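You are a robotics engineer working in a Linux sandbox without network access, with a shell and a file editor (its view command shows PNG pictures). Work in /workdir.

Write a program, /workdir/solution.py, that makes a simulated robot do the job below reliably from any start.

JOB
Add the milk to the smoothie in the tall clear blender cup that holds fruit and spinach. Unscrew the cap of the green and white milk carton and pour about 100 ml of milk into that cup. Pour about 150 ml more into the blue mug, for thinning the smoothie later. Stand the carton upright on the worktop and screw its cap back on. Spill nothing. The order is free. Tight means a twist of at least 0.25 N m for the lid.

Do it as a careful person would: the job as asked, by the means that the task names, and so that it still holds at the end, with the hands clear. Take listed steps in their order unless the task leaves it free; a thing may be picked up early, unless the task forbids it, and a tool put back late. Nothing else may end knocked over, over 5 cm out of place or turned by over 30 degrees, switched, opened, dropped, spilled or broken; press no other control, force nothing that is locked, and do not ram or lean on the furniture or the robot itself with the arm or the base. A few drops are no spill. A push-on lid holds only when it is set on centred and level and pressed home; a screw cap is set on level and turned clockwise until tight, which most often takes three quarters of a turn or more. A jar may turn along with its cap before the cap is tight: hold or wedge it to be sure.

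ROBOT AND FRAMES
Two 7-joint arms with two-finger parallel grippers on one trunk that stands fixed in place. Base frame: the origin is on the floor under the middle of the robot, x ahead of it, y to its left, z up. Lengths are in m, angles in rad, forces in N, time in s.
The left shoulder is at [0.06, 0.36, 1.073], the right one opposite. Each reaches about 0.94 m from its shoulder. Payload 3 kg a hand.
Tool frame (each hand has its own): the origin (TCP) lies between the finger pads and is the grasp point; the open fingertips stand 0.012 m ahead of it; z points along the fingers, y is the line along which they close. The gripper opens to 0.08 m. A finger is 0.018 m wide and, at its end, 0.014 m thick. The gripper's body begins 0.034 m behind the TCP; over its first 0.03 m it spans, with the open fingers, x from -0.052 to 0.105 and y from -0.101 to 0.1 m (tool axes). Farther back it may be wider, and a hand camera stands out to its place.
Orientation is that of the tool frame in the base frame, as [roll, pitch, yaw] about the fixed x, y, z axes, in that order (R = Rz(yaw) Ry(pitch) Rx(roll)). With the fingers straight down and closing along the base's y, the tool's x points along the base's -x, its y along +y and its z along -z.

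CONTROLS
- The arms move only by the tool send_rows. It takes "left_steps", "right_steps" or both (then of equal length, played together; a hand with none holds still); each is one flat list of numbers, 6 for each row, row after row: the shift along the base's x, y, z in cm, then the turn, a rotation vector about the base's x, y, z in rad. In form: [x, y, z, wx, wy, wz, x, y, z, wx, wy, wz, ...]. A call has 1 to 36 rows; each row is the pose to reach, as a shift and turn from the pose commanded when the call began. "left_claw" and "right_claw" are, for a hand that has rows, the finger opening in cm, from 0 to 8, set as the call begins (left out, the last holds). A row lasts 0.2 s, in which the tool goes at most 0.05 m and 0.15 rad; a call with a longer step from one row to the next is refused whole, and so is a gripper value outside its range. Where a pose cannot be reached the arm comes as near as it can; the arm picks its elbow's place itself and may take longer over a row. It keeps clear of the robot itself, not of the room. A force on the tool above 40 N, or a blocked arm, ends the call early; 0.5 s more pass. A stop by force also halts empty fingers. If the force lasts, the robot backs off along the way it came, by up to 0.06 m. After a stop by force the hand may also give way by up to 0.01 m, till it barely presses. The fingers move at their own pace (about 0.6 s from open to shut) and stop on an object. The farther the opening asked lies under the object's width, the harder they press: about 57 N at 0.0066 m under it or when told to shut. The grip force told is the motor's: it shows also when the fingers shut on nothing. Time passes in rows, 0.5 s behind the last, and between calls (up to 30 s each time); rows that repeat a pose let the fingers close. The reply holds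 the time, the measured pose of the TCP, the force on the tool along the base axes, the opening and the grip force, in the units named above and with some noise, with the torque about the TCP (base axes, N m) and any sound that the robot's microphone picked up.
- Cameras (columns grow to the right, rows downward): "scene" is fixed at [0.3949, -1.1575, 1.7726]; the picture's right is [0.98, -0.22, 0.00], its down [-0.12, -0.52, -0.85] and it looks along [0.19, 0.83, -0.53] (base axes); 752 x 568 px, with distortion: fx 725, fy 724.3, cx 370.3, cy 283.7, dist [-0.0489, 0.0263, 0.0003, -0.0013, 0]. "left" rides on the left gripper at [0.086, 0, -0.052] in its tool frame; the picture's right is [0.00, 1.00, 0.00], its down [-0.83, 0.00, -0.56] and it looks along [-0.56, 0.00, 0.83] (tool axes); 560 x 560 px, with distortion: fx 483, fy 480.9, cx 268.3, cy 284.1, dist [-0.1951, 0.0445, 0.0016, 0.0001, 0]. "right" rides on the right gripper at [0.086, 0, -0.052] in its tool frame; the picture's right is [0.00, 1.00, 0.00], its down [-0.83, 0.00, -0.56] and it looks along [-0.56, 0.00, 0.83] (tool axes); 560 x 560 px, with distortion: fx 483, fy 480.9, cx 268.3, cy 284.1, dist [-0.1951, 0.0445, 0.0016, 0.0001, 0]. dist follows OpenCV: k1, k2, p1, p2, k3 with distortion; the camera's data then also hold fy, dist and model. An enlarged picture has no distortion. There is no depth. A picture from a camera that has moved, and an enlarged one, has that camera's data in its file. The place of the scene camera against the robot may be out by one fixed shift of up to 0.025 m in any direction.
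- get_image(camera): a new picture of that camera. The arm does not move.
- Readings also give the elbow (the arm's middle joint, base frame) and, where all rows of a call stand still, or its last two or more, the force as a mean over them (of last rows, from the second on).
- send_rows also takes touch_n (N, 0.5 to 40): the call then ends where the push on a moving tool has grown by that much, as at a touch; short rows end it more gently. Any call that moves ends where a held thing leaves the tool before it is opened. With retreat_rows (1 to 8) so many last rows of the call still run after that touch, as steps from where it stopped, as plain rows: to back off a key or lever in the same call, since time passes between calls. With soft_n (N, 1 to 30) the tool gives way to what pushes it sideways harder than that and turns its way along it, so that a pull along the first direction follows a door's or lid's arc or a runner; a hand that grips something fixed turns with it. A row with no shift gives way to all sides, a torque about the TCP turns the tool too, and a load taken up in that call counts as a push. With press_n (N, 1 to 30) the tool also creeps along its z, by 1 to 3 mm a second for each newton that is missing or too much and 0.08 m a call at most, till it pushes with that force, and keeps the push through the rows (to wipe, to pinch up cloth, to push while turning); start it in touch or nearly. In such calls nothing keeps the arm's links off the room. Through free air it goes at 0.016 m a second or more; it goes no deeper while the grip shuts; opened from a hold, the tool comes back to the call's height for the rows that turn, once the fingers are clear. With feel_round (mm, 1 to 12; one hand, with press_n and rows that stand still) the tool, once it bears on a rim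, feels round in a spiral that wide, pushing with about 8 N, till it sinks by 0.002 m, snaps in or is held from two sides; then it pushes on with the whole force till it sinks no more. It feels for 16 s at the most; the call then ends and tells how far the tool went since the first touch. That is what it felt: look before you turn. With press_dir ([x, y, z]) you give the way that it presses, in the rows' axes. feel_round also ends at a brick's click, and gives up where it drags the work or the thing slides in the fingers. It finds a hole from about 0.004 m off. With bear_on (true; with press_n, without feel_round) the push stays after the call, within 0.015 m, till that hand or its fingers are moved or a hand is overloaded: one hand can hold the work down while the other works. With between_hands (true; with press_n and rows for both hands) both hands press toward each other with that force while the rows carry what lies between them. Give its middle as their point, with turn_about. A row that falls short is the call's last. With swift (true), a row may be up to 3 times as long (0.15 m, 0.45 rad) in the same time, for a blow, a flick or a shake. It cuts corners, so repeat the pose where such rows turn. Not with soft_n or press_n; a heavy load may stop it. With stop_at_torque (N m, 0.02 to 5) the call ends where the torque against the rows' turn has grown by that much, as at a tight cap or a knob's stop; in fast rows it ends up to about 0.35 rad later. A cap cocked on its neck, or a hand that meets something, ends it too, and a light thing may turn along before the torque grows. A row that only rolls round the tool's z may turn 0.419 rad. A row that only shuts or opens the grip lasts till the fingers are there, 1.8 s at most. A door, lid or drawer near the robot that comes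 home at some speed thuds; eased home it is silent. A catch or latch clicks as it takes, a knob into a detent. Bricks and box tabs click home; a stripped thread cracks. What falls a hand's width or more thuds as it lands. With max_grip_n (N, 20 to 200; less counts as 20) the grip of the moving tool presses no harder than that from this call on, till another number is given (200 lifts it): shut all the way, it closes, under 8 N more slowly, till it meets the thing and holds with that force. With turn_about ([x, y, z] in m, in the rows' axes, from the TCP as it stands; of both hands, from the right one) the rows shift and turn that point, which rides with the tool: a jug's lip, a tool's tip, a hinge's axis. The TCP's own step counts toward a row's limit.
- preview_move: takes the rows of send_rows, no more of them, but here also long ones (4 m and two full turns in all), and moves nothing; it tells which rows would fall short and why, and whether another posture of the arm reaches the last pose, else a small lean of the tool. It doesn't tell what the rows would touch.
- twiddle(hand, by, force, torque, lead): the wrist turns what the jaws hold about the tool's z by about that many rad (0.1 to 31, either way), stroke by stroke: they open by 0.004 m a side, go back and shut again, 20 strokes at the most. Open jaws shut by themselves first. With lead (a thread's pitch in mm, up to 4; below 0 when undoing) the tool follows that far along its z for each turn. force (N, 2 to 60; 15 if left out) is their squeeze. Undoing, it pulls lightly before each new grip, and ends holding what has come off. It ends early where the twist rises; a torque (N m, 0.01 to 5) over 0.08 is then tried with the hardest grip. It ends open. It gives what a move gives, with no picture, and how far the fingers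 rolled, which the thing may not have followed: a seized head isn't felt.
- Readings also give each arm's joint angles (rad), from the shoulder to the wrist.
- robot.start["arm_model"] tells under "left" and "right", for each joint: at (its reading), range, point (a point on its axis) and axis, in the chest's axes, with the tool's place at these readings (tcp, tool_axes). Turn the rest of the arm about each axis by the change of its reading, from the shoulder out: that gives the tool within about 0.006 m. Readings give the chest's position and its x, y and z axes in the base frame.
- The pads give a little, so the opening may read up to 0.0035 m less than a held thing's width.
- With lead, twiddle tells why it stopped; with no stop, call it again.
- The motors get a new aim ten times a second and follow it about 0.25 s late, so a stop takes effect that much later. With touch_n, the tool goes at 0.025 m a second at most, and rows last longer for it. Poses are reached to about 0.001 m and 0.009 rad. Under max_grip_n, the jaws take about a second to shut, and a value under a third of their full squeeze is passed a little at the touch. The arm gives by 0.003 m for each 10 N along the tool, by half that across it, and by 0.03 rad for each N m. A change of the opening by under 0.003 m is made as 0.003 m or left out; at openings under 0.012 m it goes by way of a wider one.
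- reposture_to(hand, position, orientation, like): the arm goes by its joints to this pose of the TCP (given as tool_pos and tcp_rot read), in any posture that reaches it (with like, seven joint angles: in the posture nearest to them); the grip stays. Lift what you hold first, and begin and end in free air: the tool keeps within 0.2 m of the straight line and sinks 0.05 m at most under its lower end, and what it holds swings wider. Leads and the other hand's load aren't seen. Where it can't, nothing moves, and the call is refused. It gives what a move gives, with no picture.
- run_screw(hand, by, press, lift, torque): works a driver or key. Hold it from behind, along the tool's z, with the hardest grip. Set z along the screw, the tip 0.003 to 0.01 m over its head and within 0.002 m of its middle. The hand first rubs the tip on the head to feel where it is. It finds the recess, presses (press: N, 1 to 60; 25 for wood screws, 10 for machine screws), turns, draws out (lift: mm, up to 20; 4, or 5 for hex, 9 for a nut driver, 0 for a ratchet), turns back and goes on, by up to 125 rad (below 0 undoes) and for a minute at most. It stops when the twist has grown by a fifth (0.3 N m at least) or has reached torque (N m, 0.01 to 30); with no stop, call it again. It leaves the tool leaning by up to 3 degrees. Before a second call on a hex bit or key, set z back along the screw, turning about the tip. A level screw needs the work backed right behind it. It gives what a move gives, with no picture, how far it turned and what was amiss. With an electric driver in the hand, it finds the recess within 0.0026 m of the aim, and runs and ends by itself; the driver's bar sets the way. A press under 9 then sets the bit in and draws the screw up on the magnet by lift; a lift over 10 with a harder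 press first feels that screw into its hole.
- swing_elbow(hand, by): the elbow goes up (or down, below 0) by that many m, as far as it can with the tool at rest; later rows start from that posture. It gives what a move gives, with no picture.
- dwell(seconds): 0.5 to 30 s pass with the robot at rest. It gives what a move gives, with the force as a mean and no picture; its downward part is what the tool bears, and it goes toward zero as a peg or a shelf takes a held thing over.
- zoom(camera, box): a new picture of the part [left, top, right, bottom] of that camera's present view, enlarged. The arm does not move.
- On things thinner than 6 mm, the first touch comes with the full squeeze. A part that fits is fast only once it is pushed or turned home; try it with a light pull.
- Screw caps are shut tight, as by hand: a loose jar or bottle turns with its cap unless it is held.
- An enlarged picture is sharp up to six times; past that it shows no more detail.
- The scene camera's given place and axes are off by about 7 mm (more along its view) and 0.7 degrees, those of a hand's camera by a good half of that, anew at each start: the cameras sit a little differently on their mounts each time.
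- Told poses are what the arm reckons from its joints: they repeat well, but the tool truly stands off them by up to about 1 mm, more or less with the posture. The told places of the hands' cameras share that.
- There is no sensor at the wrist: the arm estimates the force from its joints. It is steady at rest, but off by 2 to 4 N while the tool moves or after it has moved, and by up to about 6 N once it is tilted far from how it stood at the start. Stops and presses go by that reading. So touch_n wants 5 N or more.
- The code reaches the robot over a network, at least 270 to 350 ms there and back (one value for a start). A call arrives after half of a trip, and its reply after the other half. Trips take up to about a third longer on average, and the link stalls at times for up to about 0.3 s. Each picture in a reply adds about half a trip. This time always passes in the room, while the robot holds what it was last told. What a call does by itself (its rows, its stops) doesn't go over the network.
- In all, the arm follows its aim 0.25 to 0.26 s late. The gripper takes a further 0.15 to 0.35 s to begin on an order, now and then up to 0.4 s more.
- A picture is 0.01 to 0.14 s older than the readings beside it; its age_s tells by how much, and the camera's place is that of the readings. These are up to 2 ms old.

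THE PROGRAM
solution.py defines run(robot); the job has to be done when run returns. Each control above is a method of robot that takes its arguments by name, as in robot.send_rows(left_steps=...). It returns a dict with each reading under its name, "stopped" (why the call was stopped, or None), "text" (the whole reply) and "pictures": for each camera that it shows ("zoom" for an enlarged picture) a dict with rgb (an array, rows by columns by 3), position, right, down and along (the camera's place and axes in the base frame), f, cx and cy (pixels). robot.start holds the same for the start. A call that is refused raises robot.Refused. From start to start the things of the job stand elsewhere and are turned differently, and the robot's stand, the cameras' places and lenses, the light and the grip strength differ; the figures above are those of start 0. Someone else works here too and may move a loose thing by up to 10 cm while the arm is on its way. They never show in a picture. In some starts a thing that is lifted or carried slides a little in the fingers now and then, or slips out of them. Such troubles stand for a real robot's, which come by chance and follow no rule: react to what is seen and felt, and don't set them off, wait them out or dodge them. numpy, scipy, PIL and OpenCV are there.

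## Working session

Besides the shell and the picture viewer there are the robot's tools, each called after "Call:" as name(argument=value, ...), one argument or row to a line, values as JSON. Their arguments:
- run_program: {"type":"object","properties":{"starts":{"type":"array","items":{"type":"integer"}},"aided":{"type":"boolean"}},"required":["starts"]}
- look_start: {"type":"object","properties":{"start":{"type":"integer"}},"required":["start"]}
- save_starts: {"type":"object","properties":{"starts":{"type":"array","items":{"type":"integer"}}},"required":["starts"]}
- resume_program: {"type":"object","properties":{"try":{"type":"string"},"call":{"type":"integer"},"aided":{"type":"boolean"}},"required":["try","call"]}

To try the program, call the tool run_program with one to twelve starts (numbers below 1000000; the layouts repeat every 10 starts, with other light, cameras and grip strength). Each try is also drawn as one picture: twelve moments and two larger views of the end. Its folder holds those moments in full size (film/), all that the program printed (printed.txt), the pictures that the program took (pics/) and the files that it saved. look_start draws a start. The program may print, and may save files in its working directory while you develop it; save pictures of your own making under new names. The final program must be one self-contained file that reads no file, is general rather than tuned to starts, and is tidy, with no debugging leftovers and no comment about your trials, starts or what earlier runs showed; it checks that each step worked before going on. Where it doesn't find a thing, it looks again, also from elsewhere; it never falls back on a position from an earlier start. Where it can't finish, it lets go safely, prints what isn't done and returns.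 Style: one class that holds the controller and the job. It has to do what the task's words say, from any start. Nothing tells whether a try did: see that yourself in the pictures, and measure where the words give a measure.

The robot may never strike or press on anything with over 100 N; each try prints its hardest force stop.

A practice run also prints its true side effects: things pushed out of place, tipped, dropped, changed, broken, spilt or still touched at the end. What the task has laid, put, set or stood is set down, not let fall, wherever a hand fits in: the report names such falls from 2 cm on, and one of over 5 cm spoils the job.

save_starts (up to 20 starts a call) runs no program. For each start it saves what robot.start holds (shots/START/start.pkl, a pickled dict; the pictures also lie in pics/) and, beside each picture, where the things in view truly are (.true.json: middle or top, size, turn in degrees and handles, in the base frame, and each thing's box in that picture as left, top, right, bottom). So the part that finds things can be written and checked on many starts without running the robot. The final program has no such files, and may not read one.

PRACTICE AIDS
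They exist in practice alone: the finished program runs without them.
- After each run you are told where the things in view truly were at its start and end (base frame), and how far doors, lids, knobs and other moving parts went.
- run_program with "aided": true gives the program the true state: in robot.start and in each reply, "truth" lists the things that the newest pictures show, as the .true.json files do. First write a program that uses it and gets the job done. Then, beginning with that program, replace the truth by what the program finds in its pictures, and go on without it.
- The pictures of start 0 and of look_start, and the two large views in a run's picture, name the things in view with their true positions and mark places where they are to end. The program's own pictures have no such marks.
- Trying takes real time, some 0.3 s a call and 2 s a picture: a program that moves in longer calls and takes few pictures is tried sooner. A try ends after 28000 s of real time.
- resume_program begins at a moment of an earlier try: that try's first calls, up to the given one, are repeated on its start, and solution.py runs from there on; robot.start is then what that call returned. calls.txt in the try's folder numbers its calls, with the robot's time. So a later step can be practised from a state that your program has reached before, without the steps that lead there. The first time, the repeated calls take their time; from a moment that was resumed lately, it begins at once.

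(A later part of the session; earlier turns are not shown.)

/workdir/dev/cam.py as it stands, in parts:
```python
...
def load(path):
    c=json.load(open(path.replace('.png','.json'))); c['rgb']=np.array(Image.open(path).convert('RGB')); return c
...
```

View /workdir/pics/a.png

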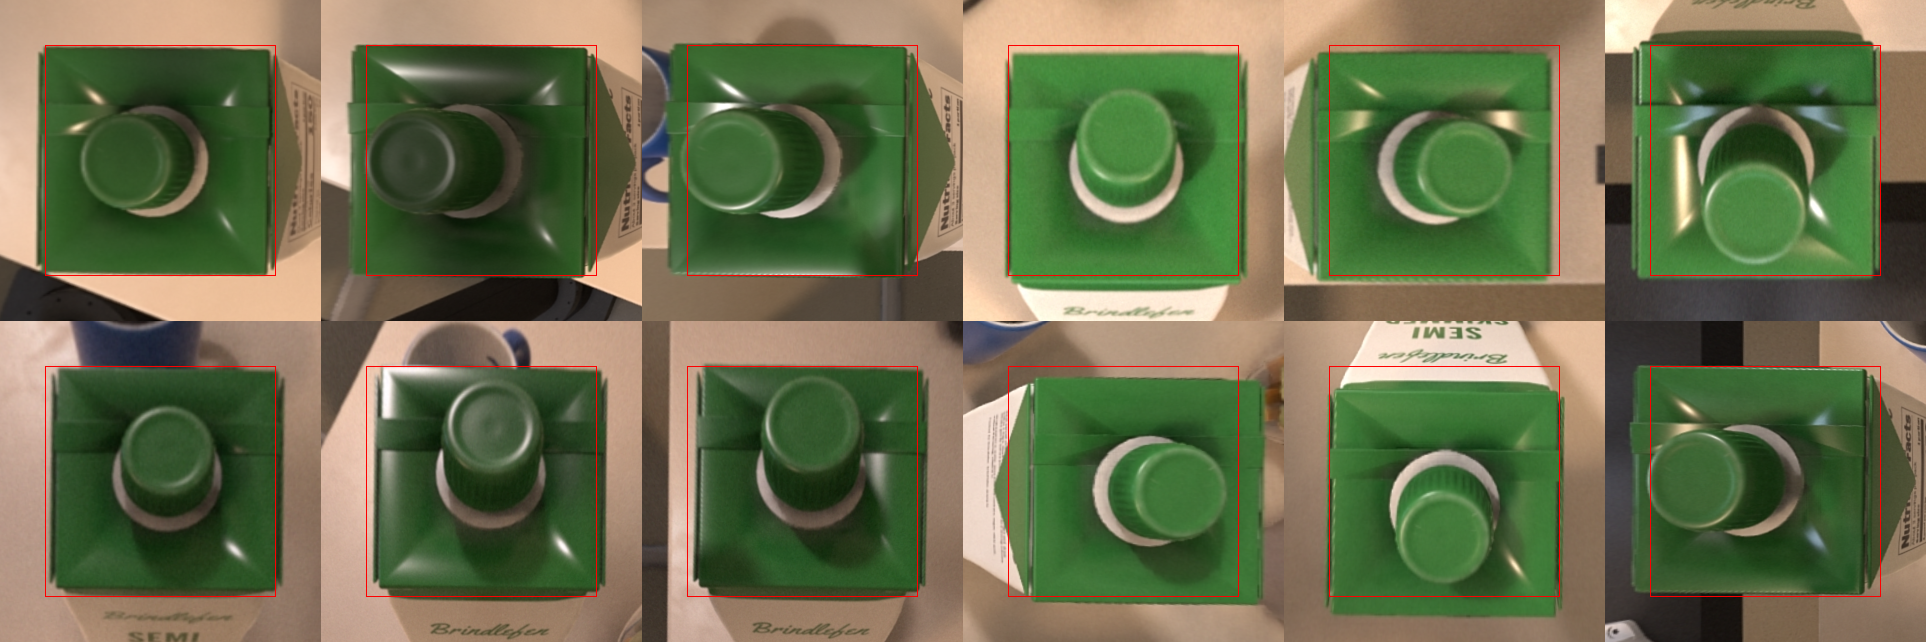

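```bash
cd /workdir/dev; cat > vis.py <<'EOF'
import cv2
import numpy as np
from scipy.ndimage import gaussian_filter1d
from scipy.optimize import least_squares
from scipy.spatial.transform import Rotation

TABLE = 0.9
CARTON_HALF = 0.0345
CARTON_TOP = TABLE + 0.218
COLLAR_Z, COLLAR_R = TABLE + 0.221, 0.0165


def unit(angle):
    """Horizontal unit vector(s) at a heading."""
    return np.stack([np.cos(angle), np.sin(angle), np.zeros_like(angle, dtype=float)], -1)


def at(xy, z):
    return np.array([xy[0], xy[1], z], float)


def project(pic, points):
    """Pixels of base-frame points; points out of view land far outside the picture."""
    d = np.asarray(points, float) - pic["position"]
    depth = d @ pic["along"]
    safe = np.maximum(depth, 1e-4)
    x, y = d @ pic["right"] / safe, d @ pic["down"] / safe
    r2 = np.minimum(x * x + y * y, 4.0)
    k1, k2, p1, p2, k3 = pic.get("dist", np.zeros(5))
    gain = 1 + k1 * r2 + k2 * r2 ** 2 + k3 * r2 ** 3
    u = x * gain + 2 * p1 * x * y + p2 * (r2 + 2 * x * x)
    v = y * gain + p1 * (r2 + 2 * y * y) + 2 * p2 * x * y
    uv = np.stack([pic["f"] * u + pic["cx"], pic.get("fy", pic["f"]) * v + pic["cy"]], -1)
    return np.where(((depth > 1e-3) & (r2 < 1.2))[..., None], uv, -1e3)


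def sample(pic, layer, points, outside=np.nan):
    """Values of an image layer where the points show."""
    uv = project(pic, points).astype(np.float32)
    flat = uv.reshape(-1, 2)
    padded = np.resize(flat, (-(-len(flat) // 1024), 1024, 2))
    values = cv2.remap(layer, padded[..., 0], padded[..., 1], cv2.INTER_LINEAR, borderMode=cv2.BORDER_REPLICATE)
    values = values.ravel()[:len(flat)].reshape(uv.shape[:-1])
    seen = (uv >= 0).all(-1) & (uv[..., 0] <= layer.shape[1] - 1) & (uv[..., 1] <= layer.shape[0] - 1)
    return np.where(seen, values, outside).astype(np.float32)


def channels(pic, blur=0.7):
    return cv2.split(cv2.GaussianBlur(pic["rgb"].astype(np.float32), (0, 0), blur))


def ramp(value, low, high):
    return np.clip((value - low) / (high - low), 0, 1).astype(np.float32)


def carton_green(pic, low=0.03, high=0.2):
    r, g, b = channels(pic)
    return ramp((g - np.maximum(r, b)) / (g + 12), low, high)


def plane(centre, half, step, z):
    """A square grid of points on a level plane, indexed [x, y]."""
    u = np.arange(-round(half / step), round(half / step) + 1) * step
    x, y = np.meshgrid(centre[0] + u, centre[1] + u, indexing="ij")
    return np.stack([x, y, np.full_like(x, z)], -1)


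def peak(profiles, offsets):
    """Sub-sample place and height of each row's maximum."""
    profiles = np.nan_to_num(profiles, nan=-9.0)
    rows = np.arange(len(profiles))
    i = np.argmax(profiles[:, 1:-1], 1) + 1
    a, b, c = profiles[rows, i - 1], profiles[rows, i], profiles[rows, i + 1]
    shift = np.clip(0.5 * (a - c) / np.minimum(a - 2 * b + c, -1e-9), -1, 1)
    return offsets[i] + shift * (offsets[1] - offsets[0]), b


def square_tops(pic, centre, half, step=0.002, count=1):
    """Best places (score, xy, yaw) for a green square of the carton's size at the height of its top."""
    grid = plane(centre, half, step, CARTON_TOP)
    green = sample(pic, carton_green(pic, 0.08, 0.3), grid, 0.0)
    local = plane((0, 0), 0.07, step, 0)
    yaws = np.radians(np.arange(0, 90, 5))
    scores = []
    for yaw in yaws:
        reach = np.maximum(abs(local @ unit(yaw)), abs(local @ unit(yaw + np.pi / 2)))
        inside = (reach < CARTON_HALF) & (np.linalg.norm(local, axis=-1) > 0.018)
        around = (reach > CARTON_HALF + 0.002) & (reach < CARTON_HALF + 0.012)
        kernel = inside / inside.sum() - around / around.sum()
        scores.append(cv2.filter2D(green, -1, kernel.astype(np.float32), borderType=cv2.BORDER_CONSTANT))
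    scores, found = np.array(scores), []
    for _ in range(count):
        k, i, j = np.unravel_index(np.argmax(scores), scores.shape)
        found.append((float(scores[k, i, j]), grid[i, j, :2], yaws[k]))
        scores[:, np.linalg.norm(grid - grid[i, j], axis=-1) < 0.06] = -1
    return found


def fit_circle(pic, layer, centre, z, radius, search, floor, weight=None):
    """Level circle along which `layer` falls outward: (xy, edge points), or None.

    `floor` is the least fall over a millimetre that counts as an edge; `weight(centre, spokes)`
    may rule out spokes."""
    spokes = unit(np.radians(np.arange(0, 360, 4.0)))
    step = max(0.0005, search / 14)
    shifts = plane(centre, search, step, z).reshape(-1, 1, 3)
    gap = max(step, 0.0006)
    fall = (sample(pic, layer, shifts + spokes * (radius - gap)) - sample(pic, layer, shifts + spokes * (radius + gap)))
    middle = shifts[np.argmax(np.clip(np.nan_to_num(fall), 0, 3 * floor).sum(1)), 0]
    for span in (0.002, 0.001):
        offsets = np.linspace(-span - 0.0006, span + 0.0006, 33)
        rays = lambda extra: sample(pic, layer, middle + spokes[:, None] * (radius + offsets + extra)[:, None])
        where, strength = peak(rays(-0.0005) - rays(0.0005), offsets)
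        good = (strength > floor) & (abs(where) < span)
        if weight is not None:
            good &= weight(middle, spokes)
        if good.sum() < 20:
            return None
        points = middle + spokes[good] * (radius + where[good])[:, None]
        miss = lambda xy: np.linalg.norm(points[:, :2] - xy, axis=1) - radius
        middle = at(least_squares(miss, middle[:2], loss="cauchy", f_scale=0.0003, x_scale=0.001).x, z)
    return middle[:2], points[abs(miss(middle[:2])) < 0.0007]


def find_collar(pic, guess, search=0.008):
    """The white collar round the carton's neck."""
    r, g, b = channels(pic)
    green = carton_green(pic)
    def white_on_green(middle, spokes):
        return sample(pic, green, middle + spokes * (COLLAR_R + 0.002), 0) > sample(
            pic, green, middle + spokes * (COLLAR_R - 0.0012), 1) + 0.4
    return fit_circle(pic, np.log((r + 8) / (g + 8)), guess, COLLAR_Z, COLLAR_R, search, 0.08, white_on_green)


def square_yaw(pic, xy, yaw):
    """Refines the carton's turn on the edges of its top that stand against the background."""
    r, g, b = channels(pic)
    layer = np.log((g + 8) / (r + 8))
    along, offsets = np.linspace(-0.028, 0.028, 29), np.linspace(-0.005, 0.005, 41)
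    middle = at(xy, CARTON_TOP)
    toward = pic["position"] - middle
    for span in (0.1, 0.02):
        turns = np.linspace(-span, span, 21)
        score = np.zeros(len(turns))
        for n, turn in enumerate(turns):
            for k in range(4):
                out, side = unit(yaw + turn + k * np.pi / 2), unit(yaw + turn + (k + 1) * np.pi / 2)
                if toward @ out < CARTON_HALF + 0.01:
                    points = middle + side * along[:, None, None] + out * (CARTON_HALF + offsets)[:, None]
                    profile = np.nan_to_num(sample(pic, layer, points)).mean(0)
                    score[n] += np.sum(np.maximum(profile[:-2] - profile[2:], 0) ** 2)
        yaw += peak(score[None], turns)[0][0]
    return yaw


def find_carton(pic, guess, half=0.16):
    """The carton's top in a close picture: (xy, yaw, collar edge points), or None."""
    score, xy, yaw = square_tops(pic, guess, half)[0]
    collar = find_collar(pic, xy) if score > 0.4 else None
    if collar is None or len(collar[1]) < 20:
        return None
    return collar[0], square_yaw(pic, collar[0], yaw), collar[1]
EOF
cat > t5.py <<'EOF'
from vis import *
import pickle,time
np.set_printoptions(precision=4,suppress=True,linewidth=200)
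def corrected(pic,m):
    p,R=pic['tool']; T=R@Rotation.from_rotvec(m[3:]).as_matrix()@R.T
    return dict(pic,position=pic['position']+R@m[:3],**{k:T@pic[k] for k in('right','down','along')})
def back(pic,c2,pts,z):
    d=(pts-pic['position'])@np.c_[pic['right'],pic['down'],pic['along']]@np.array([c2['right'],c2['down'],c2['along']])
    return c2['position']+d*((z-c2['position'][2])/d[:,2:])
D=[]
for s in (20,21,23,24,26,28):
    for n in('survey_right','survey_left'):
        c=pickle.load(open(f'../runs/006_start{s}/{n}.pkl','rb')); t=[x for x in c['truth'] if x['name']=='milk carton']
        print(s,n,[(round(a,2),b) for a,b,_ in square_tops(c,(0.7,c['position'][1]),0.4,0.003,2)],t and t[0]['centre'])
    for g in (('top0','top1','top2','top3'),('cap0','cap1','cap2')):
        G=[]
        for n in g:
            c=pickle.load(open(f'../runs/006_start{s}/{n}.pkl','rb')); t=[x for x in c['truth'] if x['name']=='milk carton']
            if not t: continue
            t=t[0]; t0=time.process_time(); f=find_carton(c,t['centre'])
            if f is None: print('   ',n,'none'); continue
            print('   ',n,1e3*(f[0]-t['centre'][:2]).round(4),'%.1f'%((np.degrees(f[1])-t['yaw']+45)%90-45),len(f[2]),'%.2f'%(time.process_time()-t0),end=';')
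            G.append((c,f[2],np.array(t['centre'][:2])))
        print()
        if len(G)>2: D.append(G)
def res(v):
    z,r=v[:2]; out=[]
    for k,G in enumerate(D):
        m=v[2+6*k:8+6*k]; out+=[m[:3]/0.0025,m[3:]/0.004]
        for c,pts,xy in G:
            P=back(c,corrected(c,m),pts,z)[:,:2]
            cc=np.linalg.lstsq(np.c_[2*P,np.ones(len(P))],(P**2).sum(1),rcond=None)[0]; rr=np.sqrt(cc[2]+cc[:2]@cc[:2])
            out+=[(cc[:2]-xy)/0.0005,[(rr-r)/0.0001]]
    return np.concatenate(out)
o=least_squares(res,np.r_[1.121,0.0165,np.zeros(6*len(D))],x_scale=0.001); print(o.x[:2],np.sqrt(np.mean(o.fun**2))); print(o.x[2:].reshape(-1,6)*1000)
EOF
python3 t5.py
```

```text
20 survey_right [(0.79, array([ 0.634 , -0.4919])), (0.1, array([ 0.835 , -0.0659]))] [0.634, -0.488, 1.016]
20 survey_left [(0.1, array([ 0.829, -0.025])), (0.1, array([0.826, 0.035]))] [0.634, -0.488, 1.016]
    top0 [0.2 0.6] -0.7 57 0.07;    top1 [-0.5  0.2] -0.7 58 0.07;    top2 [-1.   1.3] -0.8 39 0.07;    top3 [-0.3  2. ] -0.8 50 0.07;
    cap0 [-4.2 -0.7] -0.0 45 0.07;    cap1 [-2.   5.4] 0.1 50 0.07;    cap2 [2.6 3. ] -0.3 40 0.07;
21 survey_right [(0.43, array([ 0.67  , -0.0231])), (0.1, array([ 0.838 , -0.0771]))] [0.691, -0.01, 1.016]
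21 survey_left [(0.61, array([ 0.688 , -0.0002])), (0.21, array([0.55  , 0.0808]))] [0.691, -0.01, 1.016]
    top0 [-3.5 -1.9] 0.4 58 0.07;    top1 [-2.2 -2.6] 0.4 59 0.07;    top2 [ 1.6 -2.8] 0.4 54 0.07;    top3 [ 0.5 -3. ] -0.8 40 0.08;
    cap0 [0.9 5.8] -0.4 56 0.07;    cap1 [4.3 0. ] -0.5 57 0.07;    cap2 [-0.7 -3.4] -0.5 52 0.08;
23 survey_right [(0.52, array([ 0.679 , -0.0991])), (0.09, array([ 0.808 , -0.1201]))] [0.679, -0.092, 1.016]
23 survey_left [(0.23, array([0.553 , 0.0188])), (0.1, array([0.517 , 0.0668]))] [0.679, -0.092, 1.016]
    top0 [ 1.5 -2.2] -0.7 59 0.07;    top1 [1.8 0.7] -0.5 58 0.07;    top2 [2.5 0.7] -0.4 59 0.08;    top3 [ 2.7 -0.3] -1.0 45 0.07;
    cap0 [ 5.4 -2.8] -0.7 56 0.08;    cap1 [ 0.  -5.2] -0.6 55 0.08;    cap2 [-2.7  0.3] -0.7 52 0.08;
24 survey_right [(0.75, array([ 0.646 , -0.4111])), (0.12, array([ 0.883 , -0.0751]))] [0.64, -0.408, 1.016]
24 survey_left [(0.11, array([0.88  , 0.0725])), (0.1, array([0.847 , 0.0215]))] [0.64, -0.408, 1.016]
    top0 [ 1.1 -3.8] -0.2 54 0.08;    top1 [3.9 0.8] -0.1 56 0.08;    top2 [4.3 1.7] -0.1 54 0.08;    top3 [2.1 4.5] 0.4 53 0.08;
    cap0 none
    cap1 none
    cap2 [ 1.3 -1.2] -1.4 51 0.08;
26 survey_right [(0.91, array([ 0.526 , -0.2344])), (0.16, array([ 0.442 , -0.2554]))] [0.522, -0.236, 1.016]
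26 survey_left [(0.1, array([0.826 , 0.1112])), (0.1, array([0.79  , 0.0632]))] [0.522, -0.236, 1.016]
    top0 [ 5.2 -2.4] 0.3 56 0.07;    top1 [1.5 5.8] 0.4 48 0.07;    top2 [1.6 5.4] 0.6 55 0.08;    top3 [0.8 6. ] 0.0 53 0.08;
    cap0 [-5.4  0.8] 0.0 56 0.08;    cap1 [0.  4.8] 0.1 56 0.08;    cap2 [ 4.6 -0.4] -0.2 35 0.08;
28 survey_right [(0.68, array([ 0.736 , -0.1854])), (0.11, array([ 0.808 , -0.0294]))] [0.739, -0.186, 1.016]
28 survey_left [(0.18, array([ 0.562 , -0.0371])), (0.12, array([0.832 , 0.0169]))] [0.739, -0.186, 1.016]
    top0 [-1.2  0.2] -0.3 58 0.08;    top1 [ 0.6 -0.6] -0.3 58 0.08;    top2 [ 0.2 -0.1] -0.3 49 0.08;    top3 [-0.9  0.4] -0.3 55 0.08;
    cap0 [-2.2  4.4] -0.1 28 0.08;    cap1 [1.  4.1] -0.1 35 0.08;    cap2 none

[1.1199 0.0167] 1.0112117273547299
[[ 0.9062 -0.2936  2.429   0.2041 -2.3204  0.0549]
 [-4.2736  2.1569  3.2995  2.8472 -4.2192 -0.4495]
 [-1.1098  0.0752 -1.2992 -1.3741 -3.6004  0.2504]
 [ 2.9809 -3.9531 -2.5509  3.9358 -2.3567  0.8801]
 [ 0.8663  2.332  -0.8073 -0.5761  1.4061 -0.5276]
 [ 4.3122  0.6917 -0.2897 -2.5871  5.8954  0.2118]
 [ 3.4643  2.0687  2.1985 -0.8983 -1.7799 -0.5754]
 [ 6.9035  0.6154 -0.5888 -0.998  -0.2858 -0.1118]
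 [-1.7375 -0.5994 -3.3341 -0.7702 -4.702   0.1191]
 [ 0.4968 -0.5189  0.581  -0.8173 -2.0653  0.0882]]
```

```bash
cd /workdir; python3 - <<'EOF'
import pickle, numpy as np
from PIL import Image
L=[(28,'cap0'),(28,'cap2'),(26,'cap2'),(23,'cup0'),(26,'cup0'),(21,'mug0')]
W=Image.new('RGB',(560*3,560*2))
for j,(s,n) in enumerate(L):
    im=Image.fromarray(pickle.load(open(f'runs/006_start{s}/{n}.pkl','rb'))['rgb'])
    if j>2: im=im.crop((130,130,430,430)).resize((560,560),Image.BICUBIC)
    W.paste(im,(560*(j%3),560*(j//3)))
W.save('pics/a.png')
EOF
```

```text
(no output)
```

View /workdir/pics/a.png

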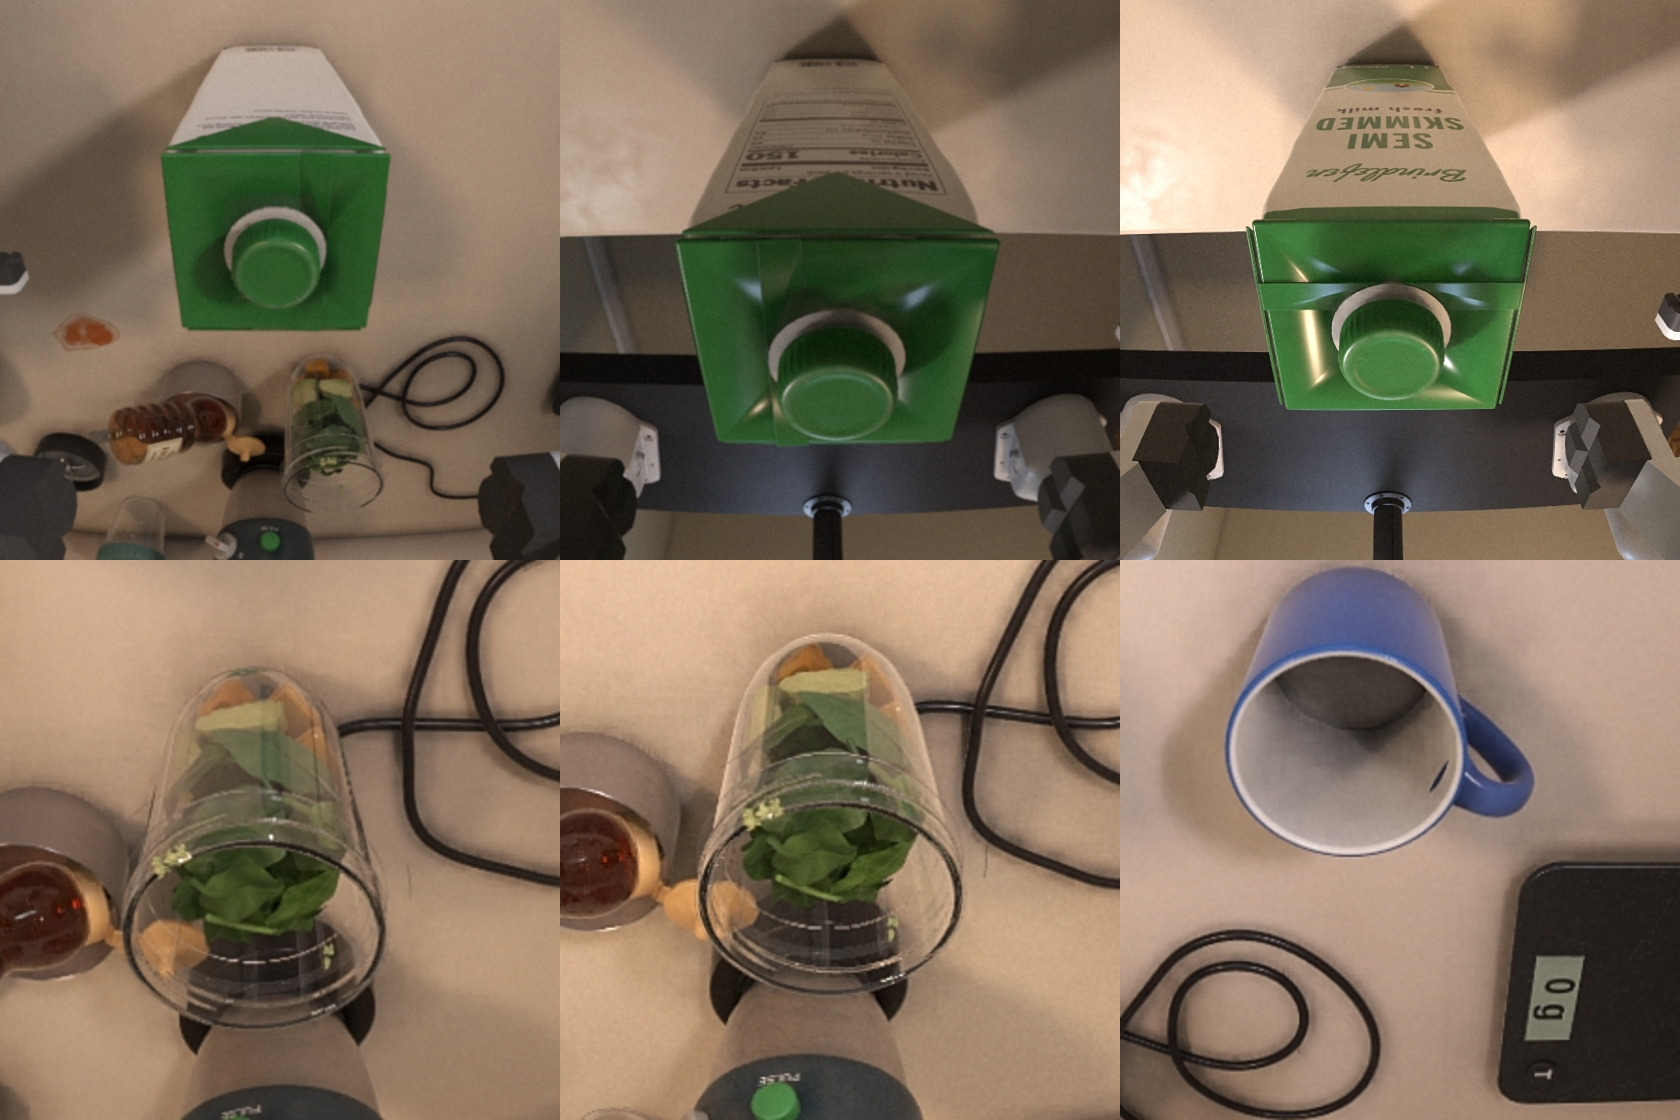

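```bash
cd /workdir/dev; python3 - <<'EOF'
s=open('vis.py').read()
a=s.index('def fit_circle'); b=s.index('def square_yaw')
s=s[:a]+'''def fit_circle(response, guess, z, radius, search, floor):
    """The level circle of known size with the strongest `response(centre, spokes, radii)`.

    Returns its middle and the points on it where the response passes `floor`, or None."""
    spokes = unit(np.radians(np.arange(0, 360, 4.0)))
    shifts = plane(guess, search, 0.0007, z).reshape(-1, 1, 3)
    votes = np.clip(np.nan_to_num(response(shifts, spokes, radius)), 0, 3 * floor).sum(1)
    middle = shifts[np.argmax(votes), 0]
    for span in (0.0015, 0.001):
        offsets = np.linspace(-span - 0.0004, span + 0.0004, 29)
        where, strength = peak(response(middle, spokes[:, None], (radius + offsets)[:, None]), offsets)
        good = (strength > floor) & (abs(where) < span)
        if good.sum() < 20:
            return None
        points = middle + spokes[good] * (radius + where[good])[:, None]
        fit = least_squares(lambda xy: np.linalg.norm(points[:, :2] - xy, axis=1) - radius, middle[:2],
                            loss="cauchy", f_scale=0.0003, x_scale=0.001, gtol=1e-14)
        middle = at(fit.x, z)
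    return middle[:2], points[abs(fit.fun) < 0.0007]


def find_collar(pic, guess, search=0.012):
    """The white collar round the carton's neck."""
    r, g, _ = channels(pic)
    pale, green = np.log((r + 8) / (g + 8)), carton_green(pic)

    def white_to_green(centre, spokes, radii):
        ring = lambda layer, extra: sample(pic, layer, centre + spokes * (radii + extra))
        return (ring(pale, -0.0005) - ring(pale, 0.0005)) * (ring(green, 0.002) > ring(green, -0.0013) + 0.4)

    return fit_circle(white_to_green, guess, COLLAR_Z, COLLAR_R, search, 0.08)


'''+s[b:]
s=s.replace("TABLE + 0.221, 0.0165","TABLE + 0.22, 0.0167\nMUG_R, MUG_RIM, MUG_GLAZE_R = 0.039, TABLE + 0.095, 0.0374\nCUP_RIM, CUP_RIM_R = TABLE + 0.138, 0.037")
s+='''

def mug_blue(pic):
    r, g, b = channels(pic)
    return ramp((b - np.maximum(r, 0.9 * g)) / (b + 12), 0.04, 0.22)


def upright_surface(pic, centres, radius, heights, spread):
    """Points on the side of upright cylinders that faces the camera, indexed [centre, height, angle]."""
    toward = pic["position"] - centres
    heading = np.arctan2(toward[..., 1], toward[..., 0])
    ring = centres[..., None, :] * [1, 1, 0] + unit(heading[..., None] + np.asarray(spread)) * radius
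    return ring[..., None, :, :] + np.asarray(heights)[:, None, None] * [0, 0, 1]


def mug_scores(pic, grid):
    """How well a blue wall under a pale opening fits at each place."""
    blue = mug_blue(pic)
    wall = upright_surface(pic, grid, MUG_R, np.linspace(TABLE + 0.01, MUG_RIM - 0.008, 4), np.linspace(-1.1, 1.1, 5))
    spokes = unit(np.linspace(0, 2 * np.pi, 10, endpoint=False))
    opening = (grid * [1, 1, 0] + [0, 0, MUG_RIM])[..., None, :] + spokes * 0.03
    return sample(pic, blue, wall, 0).mean((-1, -2)) - sample(pic, blue, opening, 0.3).mean(-1)


def find_mug(pic, guess, half=0.15):
    """The middle of the mug's rim in a close picture, or None."""
    grid = plane(guess, half, 0.004, TABLE).reshape(-1, 3)
    scores = mug_scores(pic, grid)
    if scores.max() < 0.4:
        return None
    r, _, b = channels(pic)
    warm = np.log((r + 8) / (b + 8))

    def white_to_blue(centre, spokes, radii):
        return sample(pic, warm, centre + spokes * (radii - 0.0007)) - sample(pic, warm, centre + spokes * (radii + 0.0007))

    rim = fit_circle(white_to_blue, grid[np.argmax(scores)], MUG_RIM, MUG_GLAZE_R, 0.012, 0.12)
    return rim if rim is not None and len(rim[1]) >= 35 else None


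def handle_heading(pic, xy):
    """The side of the mug on which its handle stands out."""
    blue = mug_blue(pic)
    headings = np.radians(np.arange(0, 360, 5.0))
    loop = np.array([[0.047, 0.081], [0.058, 0.08], [0.068, 0.071], [0.072, 0.057], [0.068, 0.042], [0.056, 0.028]])
    points = at(xy, TABLE) + unit(headings)[:, None] * loop[:, :1] + loop[:, 1:] * [0, 0, 1]
    circle = at(xy, 0) + unit(headings) * (MUG_R + 0.002)
    body = cv2.convexHull(np.float32(project(pic, np.r_[circle + [0, 0, TABLE], circle + [0, 0, MUG_RIM]])))
    clear = np.array([[cv2.pointPolygonTest(body, (float(u), float(v)), False) < 0 for u, v in row]
                      for row in project(pic, points)])
    score = ((sample(pic, blue, points, 0.4) - 0.4) * clear).sum(1)
    return headings[np.argmax(gaussian_filter1d(score, 1.5, mode="wrap"))]


def cup_scores(pic, grid):
    """How well dark leaves over orange fruit, in a narrow column, fit at each place."""
    r, g, b = channels(pic)
    leaf = ramp((g - 0.5 * r - 0.5 * b) / (g + 12), 0.06, 0.2) * ramp((g - r) / (g + 12), -0.12, 0.0)
    fruit = ramp((r - b) / (r + 12), 0.4, 0.55)
    leaves = upright_surface(pic, grid, 0.026, TABLE + np.array([0.068, 0.08, 0.092]), np.linspace(-1.1, 1.1, 5))
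    crown = (grid * [1, 1, 0] + [0, 0, TABLE + 0.1])[..., None, :] + unit(np.linspace(0, 2 * np.pi, 8, endpoint=False)) * 0.02
    beside = upright_surface(pic, grid, 0.043, TABLE + np.array([0.06, 0.075, 0.09]), [-1.6, 1.6])
    low = upright_surface(pic, grid, 0.022, TABLE + np.array([0.012, 0.022]), np.linspace(-1.2, 1.2, 5))
    green = 0.5 * sample(pic, leaf, leaves, 0).mean((-1, -2)) + 0.5 * sample(pic, leaf, crown, 0).mean(-1)
    green -= sample(pic, leaf, beside, 0).mean((-1, -2)) + 0.5 * sample(pic, leaf, low, 0).mean((-1, -2))
    return np.maximum(green, 0) * (0.5 + sample(pic, fruit, low, 0).mean((-1, -2)))


def find_cup(pic, guess, half=0.15):
    """The middle of the blender cup's rim in a close picture from above, or None."""
    grid = plane(guess, half, 0.004, TABLE).reshape(-1, 3)
    scores = cup_scores(pic, grid)
    if scores.max() < 0.2:
        return None
    light = np.log(sum(channels(pic, 0.6)) + 30)

    def thin_line(centre, spokes, radii):
        inner, line, outer = (sample(pic, light, centre + spokes * (radii + extra)) for extra in (-0.002, 0, 0.002))
        return np.minimum(inner, outer) - line

    rim = fit_circle(thin_line, grid[np.argmax(scores)], CUP_RIM, CUP_RIM_R, 0.013, 0.05)
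    return rim if rim is not None and len(rim[1]) >= 35 else None
'''
open('vis.py','w').write(s)
EOF
cat > t6.py <<'EOF'
from vis import *
import vis,pickle,time,json
np.set_printoptions(precision=1,suppress=True,linewidth=200)
def corrected(pic,m):
    p,R=pic['tool']; T=R@Rotation.from_rotvec(m[3:]).as_matrix()@R.T
    return dict(pic,position=pic['position']+R@m[:3],**{k:T@pic[k] for k in('right','down','along')})
def back(pic,c2,pts,z):
    d=(pts-pic['position'])@np.c_[pic['right'],pic['down'],pic['along']]@np.array([c2['right'],c2['down'],c2['along']])
    return c2['position']+d*((z-c2['position'][2])/d[:,2:])
def calib(G):
    def res(v):
        return np.concatenate([v[:3]/0.003,v[3:6]/0.004]+[(np.linalg.norm(back(c,corrected(c,v[:6]),pts,COLLAR_Z)[:,:2]-v[6:],axis=1)-COLLAR_R)/0.0006 for c,pts in G])
    return least_squares(res,np.r_[np.zeros(6),G[0][1].mean(0)[:2]],x_scale=0.001).x
def radius(P):
    P=P[:,:2]; cc=np.linalg.lstsq(np.c_[2*P,np.ones(len(P))],(P**2).sum(1),rcond=None)[0]; return np.sqrt(cc[2]+cc[:2]@cc[:2])*1e3
if __name__=='__main__':
  for s in (20,21,23,24,26,28):
    L=lambda n:pickle.load(open(f'../runs/006_start{s}/{n}.pkl','rb'))
    T=lambda c,n:[x for x in c['truth'] if x['name']==n][0]
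    G=[]
    for n in('top0','top1','top2'):
        c=L(n); f=find_carton(c,T(c,'milk carton')['centre']); G.append((c,f[2]))
    v=calib(G); print(s,'right',1e3*(v[6:]-T(c,'milk carton')['centre'][:2]),1e3*v[:6],[len(g[1]) for g in G])
    v=np.zeros(8)
    if s!=24:
      G=[]
      for n in('cap0','cap1','cap2'):
        c=L(n); f=find_carton(c,T(c,'milk carton')['centre']); G.append((c,f[2]))
      v=calib(G); print('   left',1e3*(v[6:]-T(c,'milk carton')['centre'][:2]),1e3*v[:6],[len(g[1]) for g in G])
    c=corrected(L('mug0'),v[:6]); t=T(c,'mug'); t0=time.process_time(); f=find_mug(c,t['centre'])
    print('   mug',f and (1e3*(f[0]-t['centre'][:2]),len(f[1]),radius(f[1]),np.degrees(handle_heading(c,f[0])),t['yaw']),time.process_time()-t0)
    c=corrected(L('cup0'),v[:6]); t=T(c,'tall blender cup')
    grid=plane(t['centre'],.15,.004,.9).reshape(-1,3); sc=cup_scores(c,grid); print('   cup coarse %.2f'%sc.max(),1e3*(grid[sc.argmax(),:2]-t['centre'][:2]))
    for R in(0.0355,0.037,0.0385):
        vis.CUP_RIM_R=R; f=find_cup(c,t['centre']); print('      ',R,f and (1e3*(f[0]-t['centre'][:2]),len(f[1]),round(radius(f[1]),1)),end='')
    print()
    for n in('survey_left','survey_right'):
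        c=L(n); grid=plane((0.75,c['position'][1]),.42,.007,.9).reshape(-1,3)
        for fn,nm in((mug_scores,'mug'),(cup_scores,'tall blender cup')):
            sc=fn(c,grid); p=grid[sc.argmax()]; s2=sc[np.linalg.norm(grid-p,axis=1)>0.08].max(); tt=[x for x in c['truth'] if x['name']==nm]
            print('     ',nm[:4],'%.2f %.2f'%(sc.max(),s2),tt and 1e3*(p[:2]-tt[0]['centre'][:2]),end='')
    print()
EOF
python3 t6.py | sed 's/np.float64//g;s/array//g'
```

```text
20 right [0.  0.1] [ 0.8 -0.4  3.2 -0.3 -5.7  0.1] [59, 59, 42]
   left [-0.3  1.2] [-3.9  1.3  4.6 -3.3 -8.4 -0.4] [47, 54, 46]
   mug None 0.04824362800000004
   cup coarse 0.40 [0. 4.]
       0.0355 (([0.9, 7.5]), 36, (35.3))       0.037 None       0.0385 None
      mug 0.67 0.07 [15. -7.]      tall 0.97 0.11 [ 6. -0.]      mug 0.00 0.00 [ 512.  -205.9]      tall 0.51 0.35 [ 6.  -2.9]
21 right [-0.8  0.5] [-2.1  0.5 -1.7 -3.7  1.5  0.4] [58, 59, 53]
   left [-0.3  1.2] [ 3.2 -4.8 -2.8 -1.1  0.4  0.8] [55, 56, 50]
   mug (([-11.1, -15. ]), 46, (37.738107605162874), (65.0), 65.0) 0.04976512899999985
   cup coarse 0.38 [-4.  4.]
       0.0355 (([-2.1,  7.9]), 45, (35.4))       0.037 None       0.0385 (([1.4, 5. ]), 36, (39.1))
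      mug 0.78 0.27 [ -4.  -12.2]      tall 0.74 0.31 [6.  7.8]      mug 0.02 0.02 [ 486.  -155.1]      tall 0.36 0.34 [ -78.  -408.1]
23 right [ 0.2 -0.5] [ 1.3  3.3 -0.1  7.4 -0.6 -0.6] [60, 59, 59]
   left [ 1.4 -1.2] [ 4.7  1.5  0.9  0.  -2.1 -0.3] [57, 58, 54]
   mug (([ -4.4, -19.6]), 42, (38.163826528547254), (75.0), 75.0) 0.050314508999999674
   cup coarse 0.33 [0. 4.]
       0.0355 (([2.5, 4.3]), 42, (35.6))       0.037 None       0.0385 None
      mug 0.82 0.20 [  6.  -26.2]      tall 0.83 0.37 [21.  -8.2]      mug 0.70 0.05 [  6.  -21.1]      tall 0.36 0.29 [ -70.  -409.1]
24 right [ 0.2 -0. ] [ 3.6  1.9  2.7 -2.2 -5.2 -0.3] [57, 58, 55]
   mug (([-16.8,  -0.8]), 61, (37.69758475586731), (5.0), 5.0) 0.04626720700000053
   cup coarse 0.81 [4. 4.]
       0.0355 None       0.037 None       0.0385 (([5.4, 3.3]), 38, (38.6))
      mug 0.75 0.13 [-12.    3.5]      tall 0.87 0.12 [5.  5.5]      mug 0.81 0.11 [-12.    1.9]      tall 0.40 0.34 [12.   3.9]
26 right [-0.7 -0.1] [ 7.   1.3 -0.3  1.1  0.8 -0.2] [59, 48, 57]
   left [-0.8  0. ] [-1.8 -1.1 -2.8 -2.2 -5.3 -0. ] [55, 49, 43]
   mug None 0.018202107000000467
   cup coarse 0.45 [-4.  8.]
       0.0355 (([-1.9,  6.1]), 40, (35.5))       0.037 None       0.0385 (([0.7, 2.8]), 39, (39.0))
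      mug 0.63 0.10 [-22.  -12.8]      tall 0.86 0.12 [-8.   4.2]      mug 0.05 0.00 [ -85.  -532.4]      tall 0.52 0.34 [6.  2.6]
28 right [0.1 0.7] [-0.6 -0.5  1.8 -0.9 -4.1  0.1] [60, 59, 50]
   left [-0.5  1.9] [-7.  -1.7 14.7  0.2 -5.2  0.2] [31, 37, 27]
   mug (([-12.8,  15.7]), 47, (37.68837668995569), (305.0), -58.0) 0.0444770770000007
   cup coarse 0.43 [-4.  4.]
       0.0355 None       0.037 (([1.1, 5.4]), 37, (36.9))       0.0385 (([-0.6,  4.4]), 39, (38.9))
      mug 0.63 0.21 [-13.   12.9]      tall 0.90 0.20 [-1.   5.9]      mug 0.01 0.01 [ 533.  -227.4]      tall 0.38 0.34 [-1.  -3.4]
```

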